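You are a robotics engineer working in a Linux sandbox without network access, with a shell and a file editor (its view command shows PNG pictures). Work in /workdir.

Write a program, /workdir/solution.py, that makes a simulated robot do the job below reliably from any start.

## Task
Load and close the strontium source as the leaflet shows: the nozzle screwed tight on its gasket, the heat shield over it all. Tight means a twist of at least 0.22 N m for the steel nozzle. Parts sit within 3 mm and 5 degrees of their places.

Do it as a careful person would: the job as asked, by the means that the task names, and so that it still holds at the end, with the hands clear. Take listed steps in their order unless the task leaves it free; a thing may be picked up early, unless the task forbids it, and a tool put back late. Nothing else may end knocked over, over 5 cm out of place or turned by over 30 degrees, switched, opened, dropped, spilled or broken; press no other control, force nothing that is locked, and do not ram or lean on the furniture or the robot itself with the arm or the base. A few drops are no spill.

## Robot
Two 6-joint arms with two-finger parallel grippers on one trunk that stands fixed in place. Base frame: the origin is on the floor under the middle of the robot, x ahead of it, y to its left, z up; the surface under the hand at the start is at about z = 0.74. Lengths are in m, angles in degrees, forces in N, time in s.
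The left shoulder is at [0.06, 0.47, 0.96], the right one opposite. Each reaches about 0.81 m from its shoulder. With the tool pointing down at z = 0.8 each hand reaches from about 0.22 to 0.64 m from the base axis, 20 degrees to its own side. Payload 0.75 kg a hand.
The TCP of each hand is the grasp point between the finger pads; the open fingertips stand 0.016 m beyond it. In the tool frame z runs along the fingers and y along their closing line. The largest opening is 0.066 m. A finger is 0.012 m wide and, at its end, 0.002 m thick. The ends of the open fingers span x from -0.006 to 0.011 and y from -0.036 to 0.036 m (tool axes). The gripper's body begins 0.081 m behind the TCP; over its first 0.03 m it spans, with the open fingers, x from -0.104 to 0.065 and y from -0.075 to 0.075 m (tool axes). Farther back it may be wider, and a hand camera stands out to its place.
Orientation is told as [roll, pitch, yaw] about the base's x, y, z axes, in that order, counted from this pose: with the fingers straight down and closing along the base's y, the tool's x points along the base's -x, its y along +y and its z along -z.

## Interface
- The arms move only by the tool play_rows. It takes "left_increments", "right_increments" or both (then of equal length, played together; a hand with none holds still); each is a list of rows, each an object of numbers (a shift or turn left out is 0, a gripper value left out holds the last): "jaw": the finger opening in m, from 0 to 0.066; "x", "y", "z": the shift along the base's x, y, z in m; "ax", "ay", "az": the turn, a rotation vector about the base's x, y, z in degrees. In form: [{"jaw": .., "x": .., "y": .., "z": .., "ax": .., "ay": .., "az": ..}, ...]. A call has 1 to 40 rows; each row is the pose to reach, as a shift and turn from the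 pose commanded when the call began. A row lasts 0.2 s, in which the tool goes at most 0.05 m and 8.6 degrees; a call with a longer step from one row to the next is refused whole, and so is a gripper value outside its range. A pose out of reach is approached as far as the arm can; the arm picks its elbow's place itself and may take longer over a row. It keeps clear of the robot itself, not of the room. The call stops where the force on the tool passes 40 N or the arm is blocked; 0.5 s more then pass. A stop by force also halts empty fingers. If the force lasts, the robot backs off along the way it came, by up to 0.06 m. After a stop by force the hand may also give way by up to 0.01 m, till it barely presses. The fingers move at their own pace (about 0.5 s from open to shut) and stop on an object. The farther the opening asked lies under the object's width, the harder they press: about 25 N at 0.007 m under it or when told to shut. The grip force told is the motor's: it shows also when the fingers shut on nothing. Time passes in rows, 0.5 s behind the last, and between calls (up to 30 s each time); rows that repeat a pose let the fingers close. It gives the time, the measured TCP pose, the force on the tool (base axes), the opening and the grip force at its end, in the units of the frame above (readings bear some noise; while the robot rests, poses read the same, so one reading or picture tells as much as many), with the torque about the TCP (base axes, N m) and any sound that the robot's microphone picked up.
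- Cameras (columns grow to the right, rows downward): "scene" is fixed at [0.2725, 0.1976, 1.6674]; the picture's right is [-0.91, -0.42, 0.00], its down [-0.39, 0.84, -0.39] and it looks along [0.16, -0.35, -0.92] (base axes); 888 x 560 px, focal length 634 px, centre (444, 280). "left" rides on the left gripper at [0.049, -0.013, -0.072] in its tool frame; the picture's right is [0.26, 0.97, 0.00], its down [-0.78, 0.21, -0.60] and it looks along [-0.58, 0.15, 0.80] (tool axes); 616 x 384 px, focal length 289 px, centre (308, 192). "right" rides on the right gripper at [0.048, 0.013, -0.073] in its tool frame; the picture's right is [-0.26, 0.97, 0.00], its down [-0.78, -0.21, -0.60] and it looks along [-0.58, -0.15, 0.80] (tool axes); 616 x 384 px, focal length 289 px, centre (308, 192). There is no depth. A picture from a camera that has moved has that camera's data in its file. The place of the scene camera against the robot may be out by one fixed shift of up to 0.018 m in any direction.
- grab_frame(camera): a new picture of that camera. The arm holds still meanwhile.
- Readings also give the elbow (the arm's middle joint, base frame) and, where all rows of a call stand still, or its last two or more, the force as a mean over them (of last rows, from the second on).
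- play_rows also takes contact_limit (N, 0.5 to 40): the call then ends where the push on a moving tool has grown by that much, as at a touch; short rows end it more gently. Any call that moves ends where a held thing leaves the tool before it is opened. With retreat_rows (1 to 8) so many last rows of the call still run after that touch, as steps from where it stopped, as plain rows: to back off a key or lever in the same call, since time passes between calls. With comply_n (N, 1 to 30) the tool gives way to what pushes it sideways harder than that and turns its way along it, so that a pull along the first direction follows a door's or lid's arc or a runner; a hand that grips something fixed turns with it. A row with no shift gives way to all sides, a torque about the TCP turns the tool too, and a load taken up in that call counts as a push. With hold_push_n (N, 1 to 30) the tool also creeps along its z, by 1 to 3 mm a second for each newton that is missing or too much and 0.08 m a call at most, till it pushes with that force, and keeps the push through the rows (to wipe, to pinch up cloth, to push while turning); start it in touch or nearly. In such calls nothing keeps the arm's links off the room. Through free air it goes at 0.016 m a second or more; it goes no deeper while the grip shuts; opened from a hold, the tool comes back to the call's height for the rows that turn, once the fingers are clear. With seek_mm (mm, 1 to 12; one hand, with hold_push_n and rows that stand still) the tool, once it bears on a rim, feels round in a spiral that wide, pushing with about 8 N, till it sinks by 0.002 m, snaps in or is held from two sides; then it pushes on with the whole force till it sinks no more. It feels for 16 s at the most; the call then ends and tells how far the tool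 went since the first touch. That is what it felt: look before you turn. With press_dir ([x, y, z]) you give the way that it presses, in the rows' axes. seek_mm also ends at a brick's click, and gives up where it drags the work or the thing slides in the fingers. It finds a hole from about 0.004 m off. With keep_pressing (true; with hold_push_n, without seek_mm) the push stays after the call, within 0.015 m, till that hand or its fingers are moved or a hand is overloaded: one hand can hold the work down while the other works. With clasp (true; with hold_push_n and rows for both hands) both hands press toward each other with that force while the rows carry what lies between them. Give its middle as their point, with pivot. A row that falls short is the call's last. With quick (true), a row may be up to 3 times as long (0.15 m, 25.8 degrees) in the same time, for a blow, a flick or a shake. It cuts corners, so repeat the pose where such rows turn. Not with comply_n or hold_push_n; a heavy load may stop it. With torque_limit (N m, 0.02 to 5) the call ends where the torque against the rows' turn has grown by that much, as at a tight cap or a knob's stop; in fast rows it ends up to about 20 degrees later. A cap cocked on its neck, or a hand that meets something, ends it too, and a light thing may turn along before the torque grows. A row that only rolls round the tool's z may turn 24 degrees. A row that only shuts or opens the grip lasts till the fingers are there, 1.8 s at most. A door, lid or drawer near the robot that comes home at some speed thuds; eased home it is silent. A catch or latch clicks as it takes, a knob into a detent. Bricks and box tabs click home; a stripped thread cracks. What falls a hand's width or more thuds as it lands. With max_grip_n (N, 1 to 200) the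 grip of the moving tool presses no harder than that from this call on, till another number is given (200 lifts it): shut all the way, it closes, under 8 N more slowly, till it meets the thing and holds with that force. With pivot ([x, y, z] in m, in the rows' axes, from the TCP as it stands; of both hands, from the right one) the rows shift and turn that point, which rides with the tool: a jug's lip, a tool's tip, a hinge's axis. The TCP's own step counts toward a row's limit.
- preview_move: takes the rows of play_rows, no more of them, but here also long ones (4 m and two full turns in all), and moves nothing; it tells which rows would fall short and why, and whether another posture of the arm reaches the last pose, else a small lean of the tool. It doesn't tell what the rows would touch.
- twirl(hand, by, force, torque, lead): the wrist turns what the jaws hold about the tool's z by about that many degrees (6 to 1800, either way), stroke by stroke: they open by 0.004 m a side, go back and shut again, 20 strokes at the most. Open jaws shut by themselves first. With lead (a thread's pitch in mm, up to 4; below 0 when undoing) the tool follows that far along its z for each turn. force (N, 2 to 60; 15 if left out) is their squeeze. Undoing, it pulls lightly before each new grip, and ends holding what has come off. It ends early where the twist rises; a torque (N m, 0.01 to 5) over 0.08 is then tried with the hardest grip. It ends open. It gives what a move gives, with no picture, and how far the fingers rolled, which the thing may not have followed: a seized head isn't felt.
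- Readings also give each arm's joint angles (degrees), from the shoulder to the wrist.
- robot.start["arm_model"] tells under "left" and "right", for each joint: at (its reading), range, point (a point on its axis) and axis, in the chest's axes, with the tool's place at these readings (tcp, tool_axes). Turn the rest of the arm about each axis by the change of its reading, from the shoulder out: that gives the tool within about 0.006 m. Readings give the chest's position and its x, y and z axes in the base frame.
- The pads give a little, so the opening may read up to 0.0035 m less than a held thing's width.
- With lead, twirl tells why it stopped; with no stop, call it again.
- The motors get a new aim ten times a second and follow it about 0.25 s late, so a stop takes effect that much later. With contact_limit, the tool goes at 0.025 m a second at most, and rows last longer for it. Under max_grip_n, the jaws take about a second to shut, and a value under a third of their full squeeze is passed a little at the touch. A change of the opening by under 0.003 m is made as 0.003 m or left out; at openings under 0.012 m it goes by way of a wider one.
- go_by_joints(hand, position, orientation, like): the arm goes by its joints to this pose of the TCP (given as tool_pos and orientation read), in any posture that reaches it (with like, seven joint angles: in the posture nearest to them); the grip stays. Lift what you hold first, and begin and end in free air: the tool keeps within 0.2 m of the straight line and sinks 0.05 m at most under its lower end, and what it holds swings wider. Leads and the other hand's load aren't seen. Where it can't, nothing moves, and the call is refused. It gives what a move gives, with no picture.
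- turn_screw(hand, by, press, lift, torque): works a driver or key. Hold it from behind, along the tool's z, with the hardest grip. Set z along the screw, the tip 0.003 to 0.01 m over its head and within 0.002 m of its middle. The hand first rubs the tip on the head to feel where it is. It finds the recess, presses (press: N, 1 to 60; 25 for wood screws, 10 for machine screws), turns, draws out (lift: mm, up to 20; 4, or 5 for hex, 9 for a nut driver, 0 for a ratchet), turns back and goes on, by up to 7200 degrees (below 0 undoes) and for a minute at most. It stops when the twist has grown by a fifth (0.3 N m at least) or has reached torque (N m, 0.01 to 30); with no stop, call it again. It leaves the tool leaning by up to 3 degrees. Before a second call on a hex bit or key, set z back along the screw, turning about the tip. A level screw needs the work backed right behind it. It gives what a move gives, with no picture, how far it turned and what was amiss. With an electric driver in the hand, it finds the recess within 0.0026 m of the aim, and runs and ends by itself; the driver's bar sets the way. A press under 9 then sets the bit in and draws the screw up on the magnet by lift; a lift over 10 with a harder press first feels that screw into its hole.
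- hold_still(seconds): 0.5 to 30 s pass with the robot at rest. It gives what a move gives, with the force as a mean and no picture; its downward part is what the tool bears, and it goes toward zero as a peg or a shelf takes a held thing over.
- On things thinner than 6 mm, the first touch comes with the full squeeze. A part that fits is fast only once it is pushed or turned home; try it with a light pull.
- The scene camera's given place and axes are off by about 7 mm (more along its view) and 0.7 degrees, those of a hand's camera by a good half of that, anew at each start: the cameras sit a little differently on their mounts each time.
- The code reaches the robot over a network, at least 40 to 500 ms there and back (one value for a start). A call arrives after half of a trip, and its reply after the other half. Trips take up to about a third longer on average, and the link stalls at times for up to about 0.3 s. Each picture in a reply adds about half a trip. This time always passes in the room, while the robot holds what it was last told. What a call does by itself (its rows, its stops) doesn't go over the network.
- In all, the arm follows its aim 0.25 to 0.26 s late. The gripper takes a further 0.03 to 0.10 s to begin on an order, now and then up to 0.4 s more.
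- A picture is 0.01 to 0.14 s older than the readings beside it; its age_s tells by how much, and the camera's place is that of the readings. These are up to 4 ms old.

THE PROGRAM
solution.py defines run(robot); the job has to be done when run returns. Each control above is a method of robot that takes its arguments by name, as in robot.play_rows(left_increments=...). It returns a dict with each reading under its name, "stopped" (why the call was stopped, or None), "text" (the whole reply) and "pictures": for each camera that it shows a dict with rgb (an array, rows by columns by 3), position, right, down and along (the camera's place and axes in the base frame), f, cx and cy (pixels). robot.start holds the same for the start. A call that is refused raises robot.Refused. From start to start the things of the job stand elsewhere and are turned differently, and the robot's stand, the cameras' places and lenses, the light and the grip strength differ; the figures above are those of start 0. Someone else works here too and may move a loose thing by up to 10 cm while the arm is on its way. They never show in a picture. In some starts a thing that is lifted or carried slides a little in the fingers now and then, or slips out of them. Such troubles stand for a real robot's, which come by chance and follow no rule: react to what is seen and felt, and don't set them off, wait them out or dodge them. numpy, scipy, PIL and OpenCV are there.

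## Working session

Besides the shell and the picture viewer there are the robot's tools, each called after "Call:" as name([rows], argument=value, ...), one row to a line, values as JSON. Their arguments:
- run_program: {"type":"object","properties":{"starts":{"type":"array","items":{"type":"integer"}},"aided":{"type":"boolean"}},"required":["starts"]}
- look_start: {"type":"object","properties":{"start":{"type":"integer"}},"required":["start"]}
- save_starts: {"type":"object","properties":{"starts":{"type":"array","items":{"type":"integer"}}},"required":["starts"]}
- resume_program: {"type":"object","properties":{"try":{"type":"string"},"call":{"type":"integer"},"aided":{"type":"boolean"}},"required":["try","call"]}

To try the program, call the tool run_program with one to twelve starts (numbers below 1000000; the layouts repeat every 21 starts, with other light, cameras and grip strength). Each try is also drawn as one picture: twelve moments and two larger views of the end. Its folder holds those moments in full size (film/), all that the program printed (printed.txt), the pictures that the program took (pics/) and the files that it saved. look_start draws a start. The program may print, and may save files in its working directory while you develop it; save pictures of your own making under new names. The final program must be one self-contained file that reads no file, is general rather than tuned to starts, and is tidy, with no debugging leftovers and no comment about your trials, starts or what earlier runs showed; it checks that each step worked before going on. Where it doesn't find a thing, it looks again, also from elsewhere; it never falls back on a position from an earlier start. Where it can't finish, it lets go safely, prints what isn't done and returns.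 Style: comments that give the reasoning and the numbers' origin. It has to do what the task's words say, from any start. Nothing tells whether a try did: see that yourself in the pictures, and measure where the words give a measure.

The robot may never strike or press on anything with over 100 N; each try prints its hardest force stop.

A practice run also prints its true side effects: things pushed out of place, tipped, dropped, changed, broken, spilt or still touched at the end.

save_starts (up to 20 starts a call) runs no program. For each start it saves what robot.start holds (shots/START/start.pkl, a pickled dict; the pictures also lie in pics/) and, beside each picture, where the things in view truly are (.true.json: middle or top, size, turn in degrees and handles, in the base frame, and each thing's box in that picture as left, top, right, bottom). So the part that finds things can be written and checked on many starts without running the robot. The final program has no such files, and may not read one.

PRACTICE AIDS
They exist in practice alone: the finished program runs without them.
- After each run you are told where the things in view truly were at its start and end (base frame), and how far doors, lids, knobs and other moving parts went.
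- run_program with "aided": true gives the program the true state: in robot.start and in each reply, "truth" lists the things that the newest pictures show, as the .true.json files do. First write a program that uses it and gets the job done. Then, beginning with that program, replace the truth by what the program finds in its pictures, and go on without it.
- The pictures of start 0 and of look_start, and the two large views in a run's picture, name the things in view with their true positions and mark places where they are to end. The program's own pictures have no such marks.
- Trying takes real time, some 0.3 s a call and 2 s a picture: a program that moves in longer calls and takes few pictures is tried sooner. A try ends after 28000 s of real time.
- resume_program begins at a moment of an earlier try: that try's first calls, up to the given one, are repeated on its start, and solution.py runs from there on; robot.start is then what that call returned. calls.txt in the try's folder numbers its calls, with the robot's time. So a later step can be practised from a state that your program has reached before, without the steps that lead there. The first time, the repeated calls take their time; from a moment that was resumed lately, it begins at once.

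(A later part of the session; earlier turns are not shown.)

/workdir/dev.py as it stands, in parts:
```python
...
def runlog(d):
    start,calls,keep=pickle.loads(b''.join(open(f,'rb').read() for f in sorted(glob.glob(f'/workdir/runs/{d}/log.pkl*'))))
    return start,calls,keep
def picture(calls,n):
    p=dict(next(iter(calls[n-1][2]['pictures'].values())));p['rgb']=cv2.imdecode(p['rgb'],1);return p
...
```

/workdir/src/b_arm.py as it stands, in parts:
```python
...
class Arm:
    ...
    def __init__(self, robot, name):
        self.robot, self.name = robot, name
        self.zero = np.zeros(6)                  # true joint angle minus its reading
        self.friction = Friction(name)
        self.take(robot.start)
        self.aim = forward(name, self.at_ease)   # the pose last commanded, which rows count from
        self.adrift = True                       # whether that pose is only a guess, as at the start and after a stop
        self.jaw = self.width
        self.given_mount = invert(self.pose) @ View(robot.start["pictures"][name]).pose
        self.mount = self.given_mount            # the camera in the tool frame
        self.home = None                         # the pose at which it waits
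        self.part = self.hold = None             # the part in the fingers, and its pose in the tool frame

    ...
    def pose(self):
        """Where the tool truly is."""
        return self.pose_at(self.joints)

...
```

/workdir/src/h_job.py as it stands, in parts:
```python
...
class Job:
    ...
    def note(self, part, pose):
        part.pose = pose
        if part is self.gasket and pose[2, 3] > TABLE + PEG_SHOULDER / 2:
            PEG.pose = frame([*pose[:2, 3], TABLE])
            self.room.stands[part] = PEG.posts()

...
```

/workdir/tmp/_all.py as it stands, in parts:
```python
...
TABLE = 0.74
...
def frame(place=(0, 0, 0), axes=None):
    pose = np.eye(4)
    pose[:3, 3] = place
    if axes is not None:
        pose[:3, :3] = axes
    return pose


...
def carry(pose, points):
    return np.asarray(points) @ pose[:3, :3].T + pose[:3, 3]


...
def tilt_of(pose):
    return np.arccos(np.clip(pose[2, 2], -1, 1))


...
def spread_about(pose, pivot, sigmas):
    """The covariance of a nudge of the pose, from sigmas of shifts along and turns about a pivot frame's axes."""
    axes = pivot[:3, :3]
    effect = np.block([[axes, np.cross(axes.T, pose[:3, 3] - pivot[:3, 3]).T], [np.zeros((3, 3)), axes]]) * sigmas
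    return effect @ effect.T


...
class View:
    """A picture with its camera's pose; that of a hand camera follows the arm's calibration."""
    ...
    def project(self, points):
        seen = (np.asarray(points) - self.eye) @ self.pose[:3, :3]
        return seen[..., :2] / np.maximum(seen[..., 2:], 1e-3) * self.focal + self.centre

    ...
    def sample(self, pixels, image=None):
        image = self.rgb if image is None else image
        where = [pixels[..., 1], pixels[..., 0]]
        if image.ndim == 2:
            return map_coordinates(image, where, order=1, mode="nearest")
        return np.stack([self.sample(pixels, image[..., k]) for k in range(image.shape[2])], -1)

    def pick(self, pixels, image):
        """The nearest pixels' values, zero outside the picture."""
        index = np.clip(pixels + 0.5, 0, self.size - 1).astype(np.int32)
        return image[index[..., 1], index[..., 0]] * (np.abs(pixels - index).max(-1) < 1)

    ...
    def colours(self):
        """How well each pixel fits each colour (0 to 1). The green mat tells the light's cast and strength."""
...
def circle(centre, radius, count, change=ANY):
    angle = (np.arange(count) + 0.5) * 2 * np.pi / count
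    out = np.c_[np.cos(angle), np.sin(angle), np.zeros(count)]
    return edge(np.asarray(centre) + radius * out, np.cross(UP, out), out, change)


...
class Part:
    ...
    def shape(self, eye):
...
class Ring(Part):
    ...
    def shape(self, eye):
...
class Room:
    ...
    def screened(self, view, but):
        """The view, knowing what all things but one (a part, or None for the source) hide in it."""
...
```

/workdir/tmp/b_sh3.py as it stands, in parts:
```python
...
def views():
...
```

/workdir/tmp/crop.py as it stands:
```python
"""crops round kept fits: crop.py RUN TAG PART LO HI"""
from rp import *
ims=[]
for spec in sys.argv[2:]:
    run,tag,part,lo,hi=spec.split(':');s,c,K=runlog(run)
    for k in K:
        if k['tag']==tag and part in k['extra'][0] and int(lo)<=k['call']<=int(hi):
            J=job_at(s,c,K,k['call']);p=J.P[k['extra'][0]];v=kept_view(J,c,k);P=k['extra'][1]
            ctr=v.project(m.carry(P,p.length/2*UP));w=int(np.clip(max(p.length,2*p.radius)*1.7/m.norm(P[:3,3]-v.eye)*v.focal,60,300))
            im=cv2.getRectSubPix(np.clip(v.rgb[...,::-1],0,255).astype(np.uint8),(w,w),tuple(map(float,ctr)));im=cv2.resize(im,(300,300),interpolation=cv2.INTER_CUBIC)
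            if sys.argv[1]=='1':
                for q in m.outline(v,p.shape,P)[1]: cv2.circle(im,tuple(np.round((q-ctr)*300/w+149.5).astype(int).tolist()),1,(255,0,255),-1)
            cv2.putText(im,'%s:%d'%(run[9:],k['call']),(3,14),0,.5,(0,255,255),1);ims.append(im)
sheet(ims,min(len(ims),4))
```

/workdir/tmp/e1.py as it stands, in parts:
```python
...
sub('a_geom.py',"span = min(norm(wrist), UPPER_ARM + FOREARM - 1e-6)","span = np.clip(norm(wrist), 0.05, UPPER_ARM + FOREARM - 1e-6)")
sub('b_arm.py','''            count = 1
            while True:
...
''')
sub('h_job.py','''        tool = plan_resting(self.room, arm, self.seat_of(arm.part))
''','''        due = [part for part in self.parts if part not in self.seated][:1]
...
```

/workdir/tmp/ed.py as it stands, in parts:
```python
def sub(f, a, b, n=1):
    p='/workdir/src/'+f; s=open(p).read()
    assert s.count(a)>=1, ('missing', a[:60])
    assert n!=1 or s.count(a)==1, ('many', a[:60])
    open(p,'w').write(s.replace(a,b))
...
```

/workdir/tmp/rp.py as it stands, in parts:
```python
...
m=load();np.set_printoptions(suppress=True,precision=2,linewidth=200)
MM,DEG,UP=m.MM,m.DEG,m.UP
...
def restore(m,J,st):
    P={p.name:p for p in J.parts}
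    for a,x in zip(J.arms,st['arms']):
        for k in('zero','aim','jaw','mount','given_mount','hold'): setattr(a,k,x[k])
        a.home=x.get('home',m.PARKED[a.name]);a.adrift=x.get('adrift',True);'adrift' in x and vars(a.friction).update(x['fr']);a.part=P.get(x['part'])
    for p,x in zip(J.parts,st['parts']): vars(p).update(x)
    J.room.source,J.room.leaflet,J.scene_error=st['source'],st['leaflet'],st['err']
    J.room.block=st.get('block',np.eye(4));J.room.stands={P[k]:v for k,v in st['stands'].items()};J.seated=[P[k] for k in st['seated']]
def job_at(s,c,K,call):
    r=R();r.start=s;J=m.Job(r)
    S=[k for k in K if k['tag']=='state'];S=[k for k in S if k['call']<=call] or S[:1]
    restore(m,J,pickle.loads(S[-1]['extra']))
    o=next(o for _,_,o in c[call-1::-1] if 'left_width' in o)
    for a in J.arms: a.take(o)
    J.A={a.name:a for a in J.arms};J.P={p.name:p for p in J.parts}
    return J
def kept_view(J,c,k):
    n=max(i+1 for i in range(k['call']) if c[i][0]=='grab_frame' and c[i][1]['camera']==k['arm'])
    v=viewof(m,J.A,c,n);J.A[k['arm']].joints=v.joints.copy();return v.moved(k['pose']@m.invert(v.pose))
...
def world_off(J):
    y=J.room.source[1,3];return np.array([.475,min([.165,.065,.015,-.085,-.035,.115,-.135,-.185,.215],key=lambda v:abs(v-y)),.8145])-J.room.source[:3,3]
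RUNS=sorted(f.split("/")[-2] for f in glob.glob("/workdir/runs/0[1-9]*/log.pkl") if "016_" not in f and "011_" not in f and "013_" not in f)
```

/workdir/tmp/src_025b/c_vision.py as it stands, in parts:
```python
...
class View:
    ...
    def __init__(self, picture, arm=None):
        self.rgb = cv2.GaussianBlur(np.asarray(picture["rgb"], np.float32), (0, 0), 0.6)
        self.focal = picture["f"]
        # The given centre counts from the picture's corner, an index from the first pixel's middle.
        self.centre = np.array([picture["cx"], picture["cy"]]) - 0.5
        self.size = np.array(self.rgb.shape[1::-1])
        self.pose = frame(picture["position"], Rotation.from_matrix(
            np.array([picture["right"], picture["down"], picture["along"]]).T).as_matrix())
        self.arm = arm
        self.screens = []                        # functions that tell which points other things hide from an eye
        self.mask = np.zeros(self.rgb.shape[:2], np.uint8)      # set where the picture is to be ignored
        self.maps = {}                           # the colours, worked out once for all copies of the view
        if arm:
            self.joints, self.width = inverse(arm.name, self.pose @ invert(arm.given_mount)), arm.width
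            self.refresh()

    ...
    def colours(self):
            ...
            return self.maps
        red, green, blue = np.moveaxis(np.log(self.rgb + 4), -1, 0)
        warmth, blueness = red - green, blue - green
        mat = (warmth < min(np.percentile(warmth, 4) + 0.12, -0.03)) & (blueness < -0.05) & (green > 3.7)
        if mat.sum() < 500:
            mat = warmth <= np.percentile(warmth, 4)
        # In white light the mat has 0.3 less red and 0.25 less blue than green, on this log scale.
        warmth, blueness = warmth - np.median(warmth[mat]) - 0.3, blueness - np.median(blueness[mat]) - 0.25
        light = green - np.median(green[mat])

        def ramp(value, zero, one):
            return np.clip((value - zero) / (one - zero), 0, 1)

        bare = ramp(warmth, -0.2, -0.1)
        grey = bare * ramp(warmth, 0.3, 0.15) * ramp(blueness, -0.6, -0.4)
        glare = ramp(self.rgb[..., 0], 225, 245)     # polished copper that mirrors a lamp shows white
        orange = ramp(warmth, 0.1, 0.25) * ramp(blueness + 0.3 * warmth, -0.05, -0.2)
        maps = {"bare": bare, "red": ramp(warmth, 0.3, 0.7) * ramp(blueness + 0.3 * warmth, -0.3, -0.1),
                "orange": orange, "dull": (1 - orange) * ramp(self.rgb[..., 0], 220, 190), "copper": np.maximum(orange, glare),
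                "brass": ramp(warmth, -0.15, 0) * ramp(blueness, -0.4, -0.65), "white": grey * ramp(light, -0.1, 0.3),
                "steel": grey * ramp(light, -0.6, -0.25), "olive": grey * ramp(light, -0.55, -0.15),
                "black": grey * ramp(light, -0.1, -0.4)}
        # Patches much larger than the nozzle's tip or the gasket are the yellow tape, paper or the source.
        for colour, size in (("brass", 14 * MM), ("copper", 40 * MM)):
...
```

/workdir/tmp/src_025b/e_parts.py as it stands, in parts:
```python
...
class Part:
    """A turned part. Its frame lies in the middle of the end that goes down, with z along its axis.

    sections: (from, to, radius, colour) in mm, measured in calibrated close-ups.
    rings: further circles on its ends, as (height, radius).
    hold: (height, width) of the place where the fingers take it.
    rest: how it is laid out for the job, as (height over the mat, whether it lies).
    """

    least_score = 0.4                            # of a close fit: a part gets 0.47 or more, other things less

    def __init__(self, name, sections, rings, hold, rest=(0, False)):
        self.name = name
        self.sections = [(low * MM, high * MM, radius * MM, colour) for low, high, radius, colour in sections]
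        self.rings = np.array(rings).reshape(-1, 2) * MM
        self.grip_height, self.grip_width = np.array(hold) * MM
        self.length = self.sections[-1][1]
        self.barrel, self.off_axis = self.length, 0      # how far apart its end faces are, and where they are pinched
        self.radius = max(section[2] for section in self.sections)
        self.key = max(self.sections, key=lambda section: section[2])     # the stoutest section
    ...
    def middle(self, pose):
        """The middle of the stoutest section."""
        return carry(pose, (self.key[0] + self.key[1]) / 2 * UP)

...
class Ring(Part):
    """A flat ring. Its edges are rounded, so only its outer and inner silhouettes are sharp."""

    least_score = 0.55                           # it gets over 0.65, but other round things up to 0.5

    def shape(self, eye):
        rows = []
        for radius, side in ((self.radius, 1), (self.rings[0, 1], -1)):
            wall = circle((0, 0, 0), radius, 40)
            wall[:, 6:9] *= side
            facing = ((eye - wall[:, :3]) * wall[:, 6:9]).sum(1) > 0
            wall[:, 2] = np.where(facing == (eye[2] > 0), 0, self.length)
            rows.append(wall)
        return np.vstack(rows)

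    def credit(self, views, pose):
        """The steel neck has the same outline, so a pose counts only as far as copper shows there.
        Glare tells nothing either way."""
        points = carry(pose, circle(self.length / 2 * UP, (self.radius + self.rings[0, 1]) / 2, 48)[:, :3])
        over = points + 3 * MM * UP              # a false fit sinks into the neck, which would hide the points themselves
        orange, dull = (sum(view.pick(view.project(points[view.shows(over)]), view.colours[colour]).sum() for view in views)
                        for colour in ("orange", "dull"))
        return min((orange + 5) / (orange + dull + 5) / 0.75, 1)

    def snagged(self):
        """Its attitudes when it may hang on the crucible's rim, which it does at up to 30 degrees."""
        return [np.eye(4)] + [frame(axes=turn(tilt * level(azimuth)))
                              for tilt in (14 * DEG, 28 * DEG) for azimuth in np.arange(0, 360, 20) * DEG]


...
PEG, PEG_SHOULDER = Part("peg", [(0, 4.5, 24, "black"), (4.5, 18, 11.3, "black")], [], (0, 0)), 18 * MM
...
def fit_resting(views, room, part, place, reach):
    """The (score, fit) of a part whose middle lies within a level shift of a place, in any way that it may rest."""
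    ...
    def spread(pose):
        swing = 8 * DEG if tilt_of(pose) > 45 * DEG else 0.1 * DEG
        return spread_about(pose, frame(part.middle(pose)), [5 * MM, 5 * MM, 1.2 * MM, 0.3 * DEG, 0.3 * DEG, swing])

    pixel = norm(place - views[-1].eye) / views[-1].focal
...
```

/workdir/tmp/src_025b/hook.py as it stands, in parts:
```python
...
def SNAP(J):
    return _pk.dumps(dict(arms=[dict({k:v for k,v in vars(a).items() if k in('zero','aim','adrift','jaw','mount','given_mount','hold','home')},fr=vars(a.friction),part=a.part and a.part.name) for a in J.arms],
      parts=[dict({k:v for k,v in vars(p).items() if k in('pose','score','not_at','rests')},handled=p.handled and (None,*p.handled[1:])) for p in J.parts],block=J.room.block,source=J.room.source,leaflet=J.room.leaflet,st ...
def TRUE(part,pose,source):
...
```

```bash
cd /workdir/runs; grep -h TROUBLE 01[7-9]_*/log.txt 02[0-5]_*/log.txt | grep -v staged | sed 's/^\[[0-9]*\] TROUBLE //' | cut -c1-110 | sed 's/row [0-9]*/row N/' | sort | uniq -c | sort -rn; echo; grep -n -E "gasket" 025_start120/log.txt | cut -c1-150 | head -30; sed -n '/== gasket/,/== nozzle/p' 025_start120/log.txt | grep -v -E "route|over " | cut -c1-190 | head -70
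```

```text
     38 the nozzle is not to be found
     23 the fingers have missed the nozzle
     17 the gasket is not to be found
     14 the slug is not to be found
      9 the slug does not keep its place
      8 the shield is not to be found
      4 the right arm did not finish a move: stopped in row N (right hand): the held thing left the tool; the commande
      3 the left arm did not finish a move: stopped in row N (left hand): the held thing left the tool; the commanded 
      2 the right camera cannot make out the source
      2 the left arm did not finish a move: stopped in row N (left hand): the held thing left the tool; the commanded
      2 the fingers do not get round the first heater
      1 the nozzle has left the fingers
      1 the gasket cannot be made out in the fingers
      1 the fingers do not get round the slug

3:[5]    survey gasket [403. -33. 758.] tilt 0 score 0.84
80:[40]    survey gasket [387. -37. 758.] tilt 0 score 0.85
389:[263] == gasket
393:[266]    plan gasket left 23
397:[268]    sight gasket score 0.10 share 0.76 [-0.5 -0.2  0.4]
400:[270]    survey gasket [ 519. -102.  758.] tilt 0 score 0.17
401:[270]    plan gasket right 30
405:[272]    sight gasket score 0.04 share 0.64 [-25.4   8.6   0. ]
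408:[286] TROUBLE the gasket is not to be found
409:[289]    survey gasket [387. -37. 758.] tilt 0 score 0.85
410:[289]    plan gasket left 23
414:[291]    sight gasket score 0.74 share 0.97 [ 0.  -0.4 -0.2]
416:[291]    plan gasket left 23
418:[293]    sight gasket score 0.73 share 0.62 [-0.1  0.2  0.8]
431:[302] TROUBLE the gasket cannot be made out in the fingers
[263] == gasket
[266]    plan gasket left 23
[266]       visit left dist 0.176 lean 15 [-63.  54.  44.  12.  76. -73.]
[268]    sight gasket score 0.10 share 0.76 [-0.5 -0.2  0.4]
[270]    survey gasket [ 519. -102.  758.] tilt 0 score 0.17
[270]    plan gasket right 30
[270]       visit right dist 0.176 lean 25 [ 27.  44.  65.  29.  62. -82.]
[272]    sight gasket score 0.04 share 0.64 [-25.4   8.6   0. ]
[274]    survey shield [ 568. -165.  740.] tilt 0 score 0.64
[286] TROUBLE the gasket is not to be found
[289]    survey gasket [387. -37. 758.] tilt 0 score 0.85
[289]    plan gasket left 23
[289]       visit left dist 0.176 lean 25 [-59.  35.  84.   6.  37. -19.]
[291]    sight gasket score 0.74 share 0.97 [ 0.  -0.4 -0.2]
[291]      truth c [0.392, -0.037, 0.759] z [0.758, 0.76] tilt 0 yaw -121.0 minus fit [4.6 0.5 0.3]
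[291]    plan gasket left 23
[293]    sight gasket score 0.73 share 0.62 [-0.1  0.2  0.8]
[293]      both score 0.69 share 0.66 [387.3 -37.3 758.6]
[293]      truth c [0.392, -0.037, 0.759] z [0.758, 0.76] tilt 0 yaw -121.0 minus fit [ 4.7  0.3 -0.4]
[295]    at grasp [-0.9  1.6  1.1] [-0.2  0.  -0.1]
[296]    gripped 0.0254 30.3
[299]       visit right dist 0.220 lean 59 [ 77.  49.  62. -62.  70.  99.]
[301]       anchor right  share 0.83 n 60 [ 0.2   0.57  0.56  0.03 -0.11  0.09]
[302]       anchor left  share 0.77 n 64 [-0.29  0.37  0.11 -0.01 -0.03 -0.03]
[302]    held score 0.30 share 0.74 n 129 moved [ 2.45 -0.24 -3.9 ] [ 0.2  0.2 -0.2] force [ 2.  -2.6 -3.4]
[302]      truth c [0.473, 0.067, 0.881] z [0.88, 0.882] tilt 1 yaw -95.0 minus fit [ 4.4 -1.3 -1.4]
[302] TROUBLE the gasket cannot be made out in the fingers
[306]       visit right dist 0.195 lean 50 [ 34.  38.  75.  58.  49. -90.]
[308]       anchor right  share 0.73 n 71 [-0.65 -0.49 -0.46 -0.08  0.17  0.05]
[309]       anchor left  share 0.78 n 63 [-0.21  0.44  0.11  0.    0.04  0.02]
[309]    held score 0.62 share 0.82 n 122 moved [ 1.34 -0.22 -1.32] [-0.1 -1.8  0.1] force [-9.7  9.  -1.8]
[309]      truth c [0.474, 0.065, 0.877] z [0.876, 0.878] tilt 1 yaw -95.0 minus fit [2.9 0.4 0.1]
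[311]       anchor right kept share 0.73 n 66 [-0.04 -0.09  0.18  0.04  0.06 -0.01]
[312]       anchor left  share 0.70 n 63 [-0.3   0.59  0.3  -0.09  0.03  0.03]
[312]    held score 0.65 share 0.79 n 119 moved [ 0.31 -0.09 -0.76] [0.  0.7 0. ] force [ 2.  -3.   3.7]
[312]      truth c [0.476, 0.064, 0.852] z [0.851, 0.853] tilt 1 yaw -95.0 minus fit [ 3.3 -0.  -0.3]
[314]       anchor right kept share 0.76 n 66 [ 0.03 -0.05  0.08  0.03  0.05 -0.02]
[315]       anchor left  share 0.70 n 63 [-0.14  0.33  0.23 -0.06  0.03  0.02]
[315]    held score 0.57 share 0.78 n 118 moved [ 0.31  0.1  -0.32] [ 0.  0. -0.] force [ 0.6 -1.   3.8]
[315]      truth c [0.476, 0.063, 0.851] z [0.85, 0.852] tilt 1 yaw -95.0 minus fit [ 3.7 -0.1 -0.4]
[337]       anchor right kept share 0.71 n 66 [-0.16  0.1  -0.19 -0.02  0.08  0.  ]
[338]       anchor left  share 0.79 n 71 [-0.08  0.15  0.46 -0.02  0.04  0.02]
[338]    held score 0.54 share 0.81 n 69 moved [-0.13  0.16  0.83] [ 0.2 -1.5 -0. ] force [-4.8  6.4  2.3]
[338]      truth c [0.474, 0.065, 0.837] z [0.835, 0.839] tilt 2 yaw -95.0 minus fit [ 3.7 -0.2  0.4]
[338]    off [-0.9   0.41] depth 4.9 tilt 0.6
[342]       anchor left  share 0.81 n 88 [ 0.07  0.04  0.26  0.01  0.03 -0.03]
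[343]       anchor right kept share 0.75 n 69 [ 0.05  0.02  0.11  0.01  0.09 -0.04]
[343]    inspect score 0.63 share 0.83 [0.3 0.1 0.3] tilt 1.1
[343]      truth c [0.475, 0.065, 0.829] z [0.828, 0.83] tilt 0 yaw -93.0 minus fit [3.5 0.1 0.3]
[343] == nozzle
```

```bash
cd /workdir; sed -n 130,400p src/c_vision.py
```

```text
                "orange": orange, "dull": (1 - orange) * ramp(self.rgb[..., 0], 220, 190), "copper": np.maximum(orange, glare),
                "brass": ramp(warmth, -0.15, 0) * ramp(blueness, -0.4, -0.65), "white": grey * ramp(light, -0.1, 0.3),
                "steel": grey * ramp(light, -0.6, -0.25), "olive": grey * ramp(light, -0.55, -0.15),
                "black": grey * ramp(light, -0.1, -0.4)}
        # Patches much larger than the nozzle's tip or the gasket are the yellow tape, paper or the source.
        for colour, size in (("brass", 14 * MM), ("copper", 40 * MM)):
            _, patch, boxes, _ = cv2.connectedComponentsWithStats((maps[colour] > 0.1).astype(np.uint8))
            maps[colour] = maps[colour] * (boxes[:, 2:4].max(1) < 12 + size * self.focal / (self.eye[2] - TABLE))[patch]
        self.maps.update({colour: fit * (self.mask == 0) for colour, fit in maps.items()})
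        return self.maps


# How the colour changes across an edge, going outward. ANY takes whichever change is strongest.
ANY = (0.0, 0.0, 0.0)
DARK = (0.58, 0.58, 0.58)
WARM = (-1.0, 0.5, 0.5)


def edge(points, along, outward, change):
    """Samples of an edge, a row each: place, direction of the edge, way out of the thing, colour change."""
    return np.hstack([np.broadcast_to(part, np.shape(points)) for part in (points, along, outward, change)])


def circle(centre, radius, count, change=ANY):
    angle = (np.arange(count) + 0.5) * 2 * np.pi / count
    out = np.c_[np.cos(angle), np.sin(angle), np.zeros(count)]
    return edge(np.asarray(centre) + radius * out, np.cross(UP, out), out, change)


def flanks(eye, radius, low, high, count, change=ANY):
    """The two lines where the sight grazes an upright cylinder."""
    if norm(eye[:2]) < radius * 1.05:
        return np.zeros((0, 12))
    heights = (low + (high - low) * (np.arange(count) + 0.5) / count)[:, None] * UP
    outs = [level(bearing(eye) + side * np.arccos(radius / norm(eye[:2]))) for side in (-1, 1)]
    return np.vstack([edge(heights + radius * out, UP, out, change) for out in outs])


def behind(points, eye, radius, low, high, centre=(0, 0)):
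    """Which points an upright cylinder hides from the eye."""
    sight = eye - points
    start = points[..., :2] - centre
    rise = np.where(np.abs(sight[..., 2]) < 1e-9, 1e-9, sight[..., 2])
    ends = np.clip([(low - points[..., 2]) / rise, (high - points[..., 2]) / rise], 0, 1)
    first, last = ends.min(0), ends.max(0)
    nearest = np.clip(-(start * sight[..., :2]).sum(-1) / ((sight[..., :2] ** 2).sum(-1) + 1e-12), first, last)
    return (last > first + 1e-4) & (norm(start + nearest[..., None] * sight[..., :2]) < radius)


def outline(view, shape, pose):
    """A shape's visible edge samples in a view: points in the base frame, pixels, outward normals, changes."""
    rows = shape(carry(invert(pose), view.eye))
    points = carry(pose, rows[:, :3])
    pixels = view.project(points)
    along = unit(view.project(points + rows[:, 3:6] @ pose[:3, :3].T * 1e-4) - pixels)
    normals = np.c_[along[:, 1], -along[:, 0]]
    out = view.project(points + rows[:, 6:9] @ pose[:3, :3].T * 1e-4) - pixels
    normals *= np.where((out * normals).sum(1) < 0, -1, 1)[:, None]
    keep = view.shows(points)
    return points[keep], pixels[keep], normals[keep], rows[keep, 9:]


def find_edges(view, pixels, normals, changes, reach):
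    """How far along its normal each sample's edge lies (pixels), and whether there is one."""
    steps = np.arange(-reach - 1, reach + 1.01, 0.5)
    colours = view.sample(pixels[:, None] + steps[:, None] * normals[:, None])
    slope, steps = colours[:, 2:] - colours[:, :-2], steps[1:-1]
    score = np.where(changes.any(1)[:, None], (slope * changes[:, None]).sum(-1), norm(slope))
    peak = np.zeros_like(score)
    peak[:, 1:-1] = score[:, 1:-1] * (score[:, 1:-1] >= np.maximum(score[:, 2:], score[:, :-2]))
    best = np.clip((peak * np.exp(-0.5 * (steps / reach) ** 2)).argmax(1), 1, len(steps) - 2)
    index = np.arange(len(pixels))
    before, top, after = (score[index, best + k] for k in (-1, 0, 1))
    offset = steps[best] + 0.25 * (before - after) / np.minimum(before - 2 * top + after, -1e-6)
    return offset, peak[index, best] > 5      # grain alone changes by less than 5 grey levels a pixel


def edge_scores(view, shape, pose, shifts, grain):
    """For each shift of the pose, how well the picture's edges run along the shape's (about 0 to 1)."""
    points, _, normals, _ = outline(view, shape, pose)
    if not len(points):
        return np.zeros(len(shifts))
    facing = (normals[:, 0] - 1j * normals[:, 1]) ** 2
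    return np.concatenate([(view.pick(view.project(points + part[:, None]), grain) * facing).real.mean(1)
                           for part in np.array_split(shifts, len(shifts) // 2000 + 1)])


def peaks(places, scores, apart, count):
    """The indices of the best scores whose places lie well apart."""
    scores, best = np.array(scores), []
    while len(best) < count and np.isfinite(scores.max()):
        best.append(scores.argmax())
        scores[norm(places - places[best[-1]]) < apart] = -np.inf
    return best


def grid(radius, step):
    """Level shifts that fill a disc."""
    line = np.arange(-np.ceil(radius / step), np.ceil(radius / step) + 1) * step
    shifts = np.stack(np.meshgrid(line, line, [0.0]), -1).reshape(-1, 3)
    return shifts[norm(shifts) <= radius + 1e-9]


class Fit:
    """A fitted pose, its information matrix, and the share of the shape's edges found where they belong."""

    def __init__(self, pose, information, share, count):
        self.pose, self.information, self.share, self.count = pose, information, share, count

    @property
    def place(self):
        return self.pose[:3, 3]


def fit_shape(views, shape, pose, spread, reaches=(6, 4, 3, 2, 2), expected=None):
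    """Move a shape until its edges lie on those of the pictures.

    spread: how far each of the six parts of the pose may be from the expected pose (one sigma).
    """
    expected = pose if expected is None else expected
    prior = np.diag(1 / np.square(spread)) if np.ndim(spread) == 1 else np.linalg.inv(spread)
    for reach in reaches:
        slopes, offsets, total = [np.zeros((0, 6))], [np.zeros(0)], 0
        for view in views:
            points, pixels, normals, changes = outline(view, shape, pose)
            if len(points):
                offset, found = find_edges(view, pixels, normals, changes, reach)
                pull = np.stack([((view.project(points + step) - pixels) * normals).sum(1)
                                 for step in np.eye(3) * 1e-5], 1) / 1e-5
                slopes.append(np.hstack([pull, np.cross(points - pose[:3, 3], pull)])[found])
                offsets.append(offset[found])
                total += len(points)
        slope, offset = np.vstack(slopes), np.concatenate(offsets)
        # Neighbouring samples share their errors, so each counts as if it were a pixel or more off.
        sigma, step, away = max(1.0, reach / 2), np.zeros(6), gap(expected, pose)
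        for scale in (reach, reach / 2, reach / 4, reach / 4, reach / 4):
            weight = 1 / (1 + ((offset - slope @ step) / scale) ** 2) / sigma ** 2
            information = slope.T * weight @ slope
            step = np.linalg.solve(information + prior, slope.T * weight @ offset - prior @ away)
        pose = nudged(pose, step)
    good = (np.abs(offset - slope @ step) < 0.8).sum()
    return Fit(pose, information, good / max(total, 1), total)


def finger_shape(width):
    rows = []
    for start, direction, length, outward in FINGER_EDGES:
        points = (np.array(start) + np.outer(np.linspace(0, length, 4 + length // 2), direction)) * MM + [0, width / 2, 0]
        for mirror in ([1, -1, 1], [1, 1, 1]):
            rows.append(edge(points * mirror, unit(np.multiply(direction, mirror)), np.multiply(outward, mirror), ANY))
    return lambda eye: np.vstack(rows)


def unmasked(view):
    view = copy.copy(view)
    view.mask = np.zeros_like(view.mask)
    return view


def find_mount(views):
    """A hand camera's rough pose in the tool frame, from views of the empty fingers.

    It sits up to 9 mm across its line of sight and 16 mm along it from its given place. At any one opening
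    other edges of the fingers fit nearly as well as their outline, so the views must be at several.
    """
    shifts = np.vstack([grid(10 * MM, 0.8 * MM) + depth * MM * UP for depth in range(-16, 17)])
    scores = sum(edge_scores(view, finger_shape(view.width), view.tool, shifts @ view.pose[:3, :3].T, view.grain(1.5))
                 for view in map(unmasked, views))
    return views[0].arm.mount @ frame(-shifts[scores.argmax()])


def fit_fingers(view):
    """Fit the empty fingers in a hand camera's view; the fit's pose is the tool's."""
    return fit_shape([unmasked(view)], finger_shape(view.width), view.tool, [2 * MM] * 3 + [0.4 * DEG] * 3, (4, 3, 2, 2))


# ------------------------------------------------------------------ source
# Sizes measured in calibrated hand-camera pictures. The source's frame lies in the middle of the
# copper body's top face, its y axis through the two heater holes.

BODY_RADIUS, BODY_HEIGHT, BODY_TOP = 35 * MM, 36.3 * MM, TABLE + 74 * MM
NECK_RADIUS, NECK_HEIGHT, BORE_RADIUS = 13.35 * MM, 14.2 * MM, 9.2 * MM
HOLES = np.array([[0, -27.25, 0], [0, 27.25, 0]]) * MM
FLANGE_RADIUS = 51.5 * MM
SCREWS = np.array([(x, y, 0) for x in (-51, 51) for y in (-51, 51)]) * MM      # in the corners of the base plate
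DOTS = np.array([46 * MM * level(k * np.pi / 4) - BODY_HEIGHT * UP for k in range(8)])


def source_shape(eye, marks=True):
    """The source's edges; without its marks (holes and dots) it looks the same however it is turned."""
    foot = circle(-BODY_HEIGHT * UP, BODY_RADIUS, 50, WARM)
    flange = np.vstack([circle(-BODY_HEIGHT * UP, FLANGE_RADIUS, 40)] + [circle(dot, 3 * MM, 8, DARK) for dot in DOTS if marks])
    rows = np.vstack([circle((0, 0, 0), BODY_RADIUS, 60), foot[((eye - foot[:, :3]) * foot[:, 6:9]).sum(1) > 0],
                      flanks(eye, BODY_RADIUS, -BODY_HEIGHT, 0, 6, WARM),
                      flange[~behind(flange[:, :3], eye, BODY_RADIUS + 1.5 * MM, -BODY_HEIGHT, 0)]]
                     + [circle(hole, 4.05 * MM, 10, DARK) for hole in HOLES if marks])
    rows = rows[~behind(rows[:, :3], eye, NECK_RADIUS + 1.5 * MM, 0, NECK_HEIGHT)]
    return np.vstack([rows, circle(NECK_HEIGHT * UP, NECK_RADIUS, 24), circle(NECK_HEIGHT * UP, BORE_RADIUS, 18, DARK)])


def plain_source_shape(eye):
    return source_shape(eye, marks=False)


def source_turn(view, pose):
    """Turn the source's pose about its axis until the two holes and the flange's dots fall on dark spots."""
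    grey = view.rgb.mean(-1)
    size = 3 * MM / norm(pose[:3, 3] - view.eye) * view.focal
    spots = cv2.GaussianBlur(grey, (0, 0), size * 0.5) - cv2.GaussianBlur(grey, (0, 0), size * 1.5)

    def darkness(angle):
        turned = pose @ frame(axes=about_z(angle))
        eye, marks = carry(invert(turned), view.eye), np.vstack([HOLES, HOLES, DOTS])
        marks = marks[~behind(marks, eye, BODY_RADIUS, -BODY_HEIGHT, 0) & ~behind(marks, eye, NECK_RADIUS, 0, NECK_HEIGHT)]
        return view.sample(view.project(carry(turned, marks)), spots).sum()

    return pose @ frame(axes=about_z(min(np.arange(-90, 90, 1.5) * DEG, key=darkness)))


def first_source_fit(view, pose):
    """Fit the source in a view whose camera may still be centimetres and several degrees off."""
    sight = pose[:3, 3] - view.eye
    across = grid(0.06, 0.008 * norm(sight)) @ view.pose[:3, :3].T
    shifts = np.vstack([across + sight * farther for farther in np.arange(-0.15, 0.16, 0.03)])
    scores = edge_scores(view, plain_source_shape, pose, shifts, view.grain(2.0))
    fits = []
    for index in peaks(shifts, scores, 0.008, 8):
        start = fit_shape([view], plain_source_shape, shifted(pose, shifts[index]), [0.01] * 3 + [4 * DEG] * 3,
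                          (6, 5, 4, 3)).pose
        fits.append(fit_shape([view], source_shape, source_turn(view, start), [0.01] * 3 + [5 * DEG] * 3))
    return max(fits, key=lambda fit: fit.share)


def source_from_above(view):
    """The source's (score, pose) in an overview, anywhere that the hands can work.

    Other things have round edges too, so these count fully only with copper on the body's top or wall.
    Either will do, as glare may wash out the one and a steep view hide the other.
    """
    red, green, blue = np.moveaxis(view.rgb, -1, 0)
    copper = np.clip((red - green) / (red + 20) / 0.25, 0, 1) * np.clip(((red - blue) / (red + 20) - 0.3) / 0.2, 0, 1)
    grain, shifts, best = view.grain(1.0), grid(0.06, 2 * MM), []
    for tile in grid(0.3, 0.08) + [0.47, 0, BODY_TOP]:
        top = circle(tile, 25 * MM, 16)[:, :3]
        wall = np.array([tile + BODY_RADIUS * level(bearing(view.eye - tile) + swing) - BODY_HEIGHT / 2 * UP
                         for swing in np.linspace(-60, 60, 9) * DEG])
        share = np.max([view.pick(view.project(points + shifts[:, None]), copper).mean(1) for points in (top, wall)], axis=0)
        scores = edge_scores(view, plain_source_shape, frame(tile), shifts, grain) * (0.2 + 0.8 * share)
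        best.append((scores.max(), tile + shifts[scores.argmax()]))
    score, place = max(best, key=lambda found: found[0])
    return score, source_turn(view, frame(place))
```

```bash
cd /workdir/tmp; python3 crop.py 0 025_start120:sight:gasket:267:294 025_start120:held:gasket:300:310; cat mc3_2.txt; cat b_sight.py
```

```text
== crucible
67 4 [ 0.15 -0.02] ['NO GRASP crucible'] 2s
== shield
from rp import *
rng=np.random.default_rng(1);res={};half=int(sys.argv[1])
for d in RUNS[half::2]:
    s,c,K=runlog(d)
    if not any(k['tag']=='state' for k in K): continue
    seen=[]
    for k in K:
        if k['tag']!='sight' or (len(sys.argv)>2 and k['extra'][0].split()[-1] not in sys.argv[2:]): continue
        if any(np.abs(k['joints']-j).max()<3*DEG for j in seen): continue
        seen.append(k['joints'])
        J=job_at(s,c,K,k['call']);p=J.P[k['extra'][0]];T=truths(c,k['call'],p);off=world_off(J);P=k['extra'][1]
        t=min(T,key=lambda t:m.norm(np.array(t['centre'])-off-P[:3,3]),default=None)
        if t is None or m.norm(np.array(t['centre'])-off-m.carry(P,p.length/2*UP))>.04: continue
        C=np.array(t['centre'])-off
        G=m.frame(C-p.length/2*UP) if t['tilt']<45 else m.frame(C,m.about_z(t['yaw']*DEG+np.pi)@m.about_y(np.pi/2))@m.frame(-UP*p.length/2)
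        if p.handled or (p.name=='gasket' and C[2]<.75): p.handle()
        for q in J.parts:
            if q not in J.seated: q.pose=None
        v=J.room.screened(kept_view(J,c,k),p);t0=time.time()
        sc,f=m.fit_resting([v],p,p.middle(G)+np.r_[rng.uniform(-.014,.014,2),0],.03);t0=time.time()-t0
        e=m.norm(m.carry(f.pose,p.length/2*UP)-C)/MM;a=np.arccos(np.clip(f.pose[:3,2]@G[:3,2],-1,1))/DEG;bad=e>6 or a>10
        away=p.middle(G)+m.level(rng.uniform(0,7))*(.045+2*p.radius)
        res.setdefault(p.name.split()[-1],[]).append((bad,e,a,sc,m.fit_resting([v],p,away,.03)[0],t0))
        if bad: print('BAD',d,k['call'],p.name,'%.1f %.0f score %.2f'%(e,a,sc))
for k,r in res.items():
    r=np.array(r,float);g=r[r[:,0]==0];print(k,len(r),'bad',int(r[:,0].sum()),'err %.2f max %.1f ang %.1f'%(g[:,1].mean(),g[:,1].max(),g[:,2].max()),'scores',np.sort(g[:,3])[:4],'neg',np.sort(r[:,4])[-3:],'%.1fs'%r[:,5].mean())
```

View /workdir/tmp/a.png

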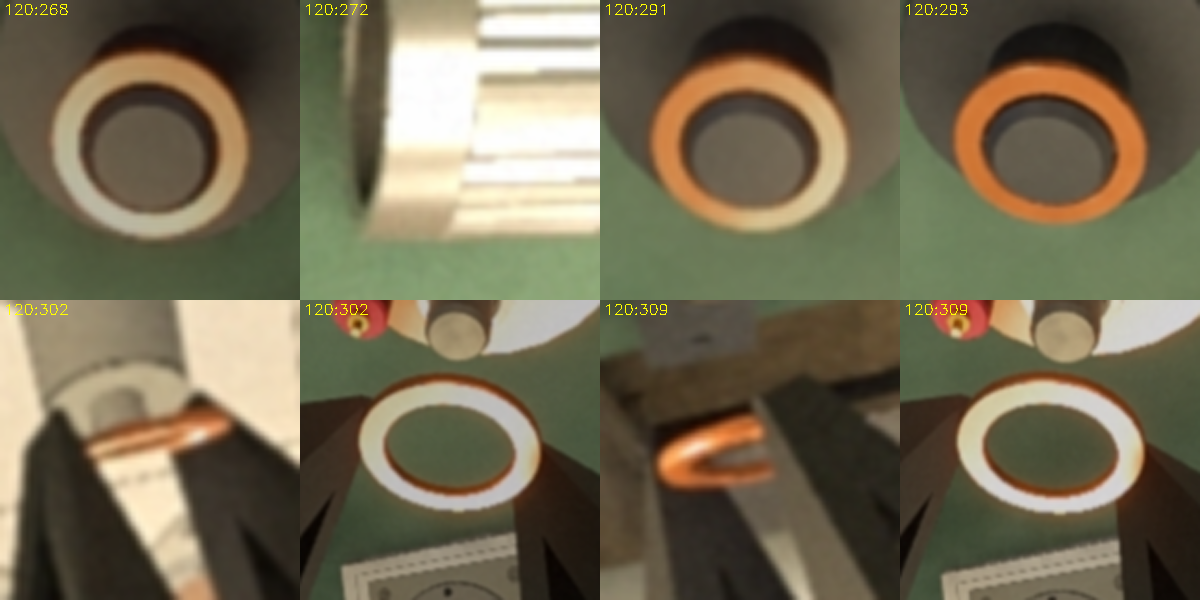

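```bash
cd /workdir/tmp; cat > t21.py <<'E'
from rp import *
for d in [r for r in RUNS if r[:3] in('024','025')]:
    s,c,K=runlog(d);out=[]
    for cam in ('left','right','scene'):
        P=[picture(c,i+1)['rgb'] for i in range(len(c)) if c[i][0]=='grab_frame' and c[i][1]['camera']==cam][:40]
        B=[cv2.GaussianBlur(p.astype(np.float32),(0,0),1.) for p in P]
        tops=np.array([np.percentile(b[...,0],99.9) for b in B])
        mx=np.max(B,0);h,w=mx.shape[:2]
        out.append('%s first8 %3.0f all %3.0f min %3.0f mid %s corner %3.0f'%(cam[0],tops[:8].max(),tops.max(),tops.min(),np.percentile(mx[h//3:2*h//3,w//3:2*w//3].reshape(-1,3),99,axis=0).round(),np.percentile(mx[:40,:60,0],99)))
    print(d[9:],' | '.join(out[:2]))
E
python3 t21.py; cat mc3_2.txt
```

```text
201 l first8 255 all 255 min 238 mid [255. 254. 243.] corner 253 | r first8 255 all 255 min 242 mid [255. 254. 233.] corner 255
202 l first8 255 all 255 min 181 mid [252. 247. 226.] corner 254 | r first8 255 all 255 min 193 mid [255. 255. 232.] corner 245
203 l first8 255 all 255 min 226 mid [243. 222. 190.] corner 255 | r first8 255 all 255 min 224 mid [255. 255. 254.] corner 255
204 l first8 255 all 255 min 227 mid [255. 255. 253.] corner 255 | r first8 255 all 255 min 255 mid [255. 255. 255.] corner 255
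205 l first8 255 all 255 min 197 mid [255. 254. 253.] corner 249 | r first8 255 all 255 min 219 mid [254. 252. 232.] corner 255
206 l first8 255 all 255 min 220 mid [251. 244. 205.] corner 255 | r first8 255 all 255 min 216 mid [255. 254. 251.] corner 178
207 l first8 255 all 255 min 220 mid [255. 255. 255.] corner 255 | r first8 200 all 213 min 162 mid [197. 197. 178.] corner 181
208 l first8 255 all 255 min 238 mid [253. 247. 223.] corner 255 | r first8 255 all 255 min 202 mid [251. 223. 207.] corner 255
209 l first8 255 all 255 min 226 mid [255. 241. 229.] corner 255 | r first8 255 all 255 min 242 mid [255. 255. 222.] corner 255
210 l first8 255 all 255 min 227 mid [255. 255. 253.] corner 254 | r first8 255 all 255 min 254 mid [255. 255. 255.] corner 255
211 l first8 255 all 255 min 233 mid [251. 248. 222.] corner 252 | r first8 255 all 255 min 218 mid [255. 255. 238.] corner 244
212 l first8 255 all 255 min 185 mid [255. 255. 254.] corner 255 | r first8 255 all 255 min 240 mid [255. 252. 228.] corner 244
113 l first8 255 all 255 min 247 mid [255. 255. 252.] corner 255 | r first8 255 all 255 min 240 mid [255. 255. 255.] corner 255
115 l first8 255 all 255 min 199 mid [254. 251. 254.] corner 251 | r first8 255 all 255 min 254 mid [255. 255. 255.] corner 252
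116 l first8 255 all 255 min 239 mid [255. 255. 251.] corner 255 | r first8 255 all 255 min 252 mid [255. 255. 255.] corner 255
117 l first8 255 all 255 min 226 mid [255. 255. 255.] corner 248 | r first8 255 all 255 min 217 mid [255. 255. 255.] corner 255
118 l first8 255 all 255 min 242 mid [255. 255. 254.] corner 255 | r first8 250 all 255 min 219 mid [255. 254. 244.] corner 245
119 l first8 255 all 255 min 216 mid [255. 255. 255.] corner 255 | r first8 255 all 255 min 240 mid [255. 255. 254.] corner 255
120 l first8 220 all 220 min 171 mid [207. 202. 178.] corner 199 | r first8 255 all 255 min 252 mid [255. 255. 254.] corner 255
121 l first8 255 all 255 min 222 mid [255. 255. 255.] corner 255 | r first8 255 all 255 min 218 mid [255. 254. 239.] corner 255
122 l first8 255 all 255 min 201 mid [251. 246. 248.] corner 254 | r first8 251 all 255 min 194 mid [255. 255. 253.] corner 239
124 l first8 255 all 255 min 213 mid [253. 251. 242.] corner 255 | r first8 255 all 255 min 220 mid [252. 246. 213.] corner 255
127 l first8 255 all 255 min 248 mid [255. 255. 255.] corner 255 | r first8 240 all 255 min 199 mid [241. 242. 239.] corner 225
== crucible
67 4 [ 0.15 -0.02] ['NO GRASP crucible'] 2s
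== shield
== first heater
```

```bash
cd /workdir/tmp; cat > e2.py <<'E'
from ed import *
sub('b_arm.py','''        self.home = None  ''','''        self.white = 200                         # the brightest that its camera has shown; some stop at about 210
        self.home = None  ''')
sub('c_vision.py','''        if arm:
            self.joints, self.width = inverse''','''        self.white = 255
        if arm:
            self.white = arm.white = max(arm.white, np.percentile(self.rgb[..., 0], 99.9))
            self.joints, self.width = inverse''')
sub('c_vision.py','''        light = green - np.median(green[mat])
''','''        light, shine = green - np.median(green[mat]), self.rgb[..., 0] / self.white
''')
sub('c_vision.py','''glare = ramp(self.rgb[..., 0], 225, 245)     # polished''','''glare = ramp(shine, 0.88, 0.96)          # polished''')
sub('c_vision.py','''ramp(self.rgb[..., 0], 220, 190)''','''ramp(shine, 0.86, 0.75)''')
sub('e_parts.py','''    least_score = 0.4                            # of a close fit: a part gets 0.47 or more, other things less
''','''    least_score = 0.4                            # of a close fit: a part gets 0.47 or more, other things less
    unevenness = 1.2 * MM, 0.3 * DEG             # how far its height and tilt at rest may seem off (one sigma)
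''')
sub('e_parts.py','''other round things up to 0.5

''','''other round things up to 0.5

    def handle(self, scene):
        """Light as it is, it may come to lean on the foot of its peg."""
        super().handle(scene)
        self.unevenness = 3 * MM, 8 * DEG

''')
sub('e_parts.py','''        swing = 8 * DEG if tilt_of(pose) > 45 * DEG else 0.1 * DEG
        return spread_about(pose, frame(part.middle(pose)), [5 * MM, 5 * MM, 1.2 * MM, 0.3 * DEG, 0.3 * DEG, swing])
''','''        (height, tilt), swing = part.unevenness, 8 * DEG if tilt_of(pose) > 45 * DEG else 0.1 * DEG
        return spread_about(pose, frame(part.middle(pose)), [5 * MM, 5 * MM, height, tilt, tilt, swing])
''')
sub('h_job.py','''        if part is self.gasket and pose[2, 3] > TABLE + PEG_SHOULDER / 2:''','''        if part is self.gasket and not part.handled:''')
sub('hook.py',"'given_mount','hold','home')","'given_mount','hold','home','white')")
sub('hook.py',"('pose','score','not_at','rests')","('pose','score','not_at','rests','unevenness')")
E
python3 e2.py; sed -i "s/a.home=x.get('home',m.PARKED\[a.name\]);/a.white=x.get('white',255);a.home=x.get('home',m.PARKED[a.name]);/" rp.py
cat > t22.py <<'E'
from rp import *
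def go(run,calls,white=None):
    s,c,K=runlog(run);views=[]
    for k in K:
        if k['tag']=='sight' and k['call'] in calls and 'gasket' in k['extra'][0]:
            J=job_at(s,c,K,k['call']);p=J.gasket
            if white: J.A[k['arm']].white=white
            if p.handled: p.unevenness=3*MM,8*DEG
            for q in J.parts:
                if q not in J.seated: q.pose=None
            J.room.stands.pop(p,None)
            v=J.room.screened(kept_view(J,c,k),p);views.append(v)
            sc,f=m.fit_resting([v],J.room,p,p.middle(k['extra'][1]),.03)
            s2,f2=m.fit_resting(views[-2:],J.room,p,p.middle(f.pose),.004)
            print(run,k['call'],'%.2f %.2f'%(sc,f.share),f.place/MM,f.pose[:3,2],'| both %.2f %.2f'%(s2,f2.share),f2.place/MM,f2.pose[:3,2], world_off(J)/MM)
go('025_start120',[268,291,293],220)
go('025_start122',[342,350,374,376,380,399,418])
go('025_start117',[285,314,366,378,425,454])
E
python3 t22.py
```

```text
025_start120 268 0.33 0.72 [386.82 -37.35 758.4 ] [-0. -0.  1.] | both 0.33 0.72 [386.85 -37.34 758.35] [-0. -0.  1.] [3.8  0.22 1.16]
025_start120 291 0.78 0.76 [387.5  -37.54 757.99] [ 0. -0.  1.] | both 0.66 0.70 [387.06 -37.29 758.29] [-0. -0.  1.] [3.8  0.22 1.16]
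025_start120 293 0.75 0.65 [387.32 -37.36 758.54] [ 0. -0.  1.] | both 0.74 0.66 [387.26 -37.32 758.56] [0. 0. 1.] [3.8  0.22 1.16]
025_start122 342 0.76 0.74 [324.48 -48.55 741.02] [0.11 0.21 0.97] | both 0.76 0.74 [324.41 -48.61 741.13] [0.11 0.21 0.97] [3.11 3.93 0.71]
025_start122 350 0.85 0.86 [323.45 -48.76 742.44] [0.05 0.2  0.98] | both 0.52 0.38 [325.05 -48.46 737.94] [-0.06  0.05  1.  ] [3.11 3.93 0.71]
025_start122 374 0.85 0.89 [323.15 -48.13 741.76] [0.11 0.2  0.97] | both 0.86 0.88 [323.34 -48.79 742.93] [0.09 0.21 0.97] [3.11 3.93 0.71]
025_start122 376 0.71 0.60 [324.37 -48.92 742.41] [0.08 0.19 0.98] | both 0.81 0.79 [323.63 -49.54 744.28] [0.11 0.24 0.96] [3.11 3.93 0.71]
025_start122 380 0.69 0.61 [324.64 -48.35 740.92] [0.08 0.2  0.98] | both 0.72 0.63 [323.99 -49.24 742.95] [0.11 0.23 0.97] [3.11 3.93 0.71]
025_start122 399 0.89 0.97 [323.59 -48.84 741.72] [0.1  0.19 0.98] | both 0.76 0.72 [323.65 -48.95 741.87] [0.11 0.21 0.97] [3.11 3.93 0.71]
025_start122 418 0.90 0.95 [323.88 -49.2  741.48] [0.08 0.19 0.98] | both 0.88 0.93 [323.7  -49.3  742.64] [0.09 0.21 0.97] [3.11 3.93 0.71]
025_start117 285 0.36 0.51 [427.26   9.88 742.13] [-0.03  0.01  1.  ] | both 0.34 0.51 [428.86   7.38 738.22] [0.13 0.08 0.99] [4.83 0.96 1.4 ]
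025_start117 314 0.60 0.91 [421.87  12.98 744.33] [-0.05  0.01  1.  ] | both 0.29 0.50 [423.24  12.98 740.35] [-0.03 -0.01  1.  ] [4.83 0.96 1.4 ]
025_start117 366 0.49 0.73 [420.07  10.72 743.09] [-0.01  0.01  1.  ] | both 0.43 0.64 [422.97  13.   741.42] [-0.11 -0.02  0.99] [4.83 0.96 1.4 ]
025_start117 378 0.61 0.93 [418.87  13.07 752.59] [0.06 0.07 1.  ] | both 0.29 0.52 [418.51  13.14 753.59] [ 0.04 -0.05  1.  ] [4.83 0.96 1.4 ]
025_start117 425 0.60 0.91 [421.57  13.12 744.19] [-0.07  0.02  1.  ] | both 0.59 0.89 [420.81  13.11 746.59] [-0.04  0.04  1.  ] [4.83 0.96 1.4 ]
025_start117 454 0.61 0.93 [420.93  15.46 752.38] [-0.01 -0.07  1.  ] | both 0.43 0.59 [420.68  12.28 743.05] [0.16 0.22 0.96] [4.83 0.96 1.4 ]
```

```bash
cd /workdir/tmp; cat > t23.py <<'E'
from rp import *
s,c,K=runlog('025_start120')
for k in K:
    if k['tag'] in('sight','held') and k['call'] in (268,302) and 'gasket' in k['extra'][0] and k['arm']=='left':
        J=job_at(s,c,K,k['call']);p=J.gasket;J.A['left'].white=220;v=kept_view(J,c,k);P=k['extra'][1]
        pts=m.carry(P,m.circle(p.length*UP,11.4*MM,16)[:,:3]);px=v.project(pts)
        print(k['call'],px.mean(0),v.white,np.percentile(v.rgb[...,0],99.9));print(np.c_[v.sample(px).round(),v.pick(px,v.colours['orange']),v.pick(px,v.colours['dull'])].T)
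for i in range(len(c)):
    if c[i][0]=='grab_frame' and c[i][1]['camera']=='left' and i<310: print(i+1,np.percentile(m.View(picture(c,i+1)).rgb[...,0],99.9).round(),end='; ')
E
python3 t23.py
```

```text
268 [300.65  78.43] 220 186.17197
[[187.   187.   187.   185.   186.   184.   184.   183.   183.   184.   184.   185.   183.   185.   187.   187.  ]
 [183.   183.   177.   164.   153.   144.   143.   139.   141.   149.   162.   169.   178.   182.   183.   184.  ]
 [160.   154.   141.   124.   107.    97.    94.    91.    92.   101.   120.   132.   144.   155.   162.   165.  ]
 [  0.     0.     0.     0.     0.     0.     0.01   0.21   0.1    0.     0.     0.     0.     0.     0.     0.  ]
 [  0.04   0.12   0.06   0.19   0.16   0.21   0.2    0.21   0.24   0.19   0.17   0.15   0.26   0.18   0.15   0.08]]
302 [303.92 133.78] 220 197.02725
[[192. 190. 193. 191. 192. 190. 191. 191. 190. 191. 190. 190. 190. 190. 192. 192.]
 [190. 189. 192. 190. 186. 189. 190. 189. 189. 187. 184. 183. 188. 189. 190. 190.]
 [191. 191. 193. 187. 152. 174. 187. 187. 175. 156. 149. 148. 159. 174. 191. 191.]
 [  0.   0.   0.   0.   0.   0.   0.   0.   0.   0.   0.   0.   0.   0.   0.   0.]
 [  0.   0.   0.   0.   0.   0.   0.   0.   0.   0.   0.   0.   0.   0.   0.   0.]]
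7 200.0; 9 218.0; 11 211.0; 13 221.0; 15 188.0; 17 203.0; 19 220.0; 21 210.0; 42 201.0; 44 180.0; 59 190.0; 65 198.0; 67 186.0; 76 199.0; 79 204.0; 96 195.0; 102 207.0; 108 172.0; 110 199.0; 119 197.0; 122 202.0; 125 206.0; 142 199.0; 148 211.0; 154 201.0; 156 190.0; 165 209.0; 168 211.0; 181 211.0; 188 202.0; 194 181.0; 196 178.0; 210 194.0; 216 209.0; 218 220.0; 221 182.0; 230 206.0; 233 201.0; 255 217.0; 262 184.0; 268 186.0; 276 205.0; 279 201.0; 291 218.0; 293 227.0; 302 197.0; 309 218.0; 
```

```bash
cd /workdir/tmp; ls *.py | tr '\n' ' '; cat b_seat*.py 2>/dev/null | head -40
```

```text
_all.py b_absent.py b_cu.py b_gh.py b_gi.py b_held.py b_scene.py b_sh.py b_sh2.py b_sh3.py b_sight.py b_src.py b_src2.py ba.py ba2.py bh.py body.py close.py col.py crop.py dims.py dims2.py dims3.py dims4.py e1.py e2.py e3.py e4.py e5.py ed.py final.py fing.py fing2.py g.py grav.py kin.py lag.py lay.py ld.py ld2.py ld3.py lead.py lead2.py lead3.py lead4.py mc.py mc2.py mc3.py mk_held.py mk_sh.py mv.py off.py pics.py plans.py plot.py rec.py recal.py recal2.py rp.py scn.py settle.py show.py show2.py srcpos.py surv.py t1.py t10.py t11.py t12.py t2.py t20.py t21.py t22.py t23.py t3.py t4.py t4b.py t5.py t6.py t6b.py t7.py t8.py t9.py t_anch.py t_ch2.py t_chassis.py t_fr.py t_g.py t_lead.py t_off.py t_sc1.py t_stop.py t_tau.py t_v.py t_ver.py texts.py texts2.py tri.py v1.py v2.py v3.py why.py 
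```

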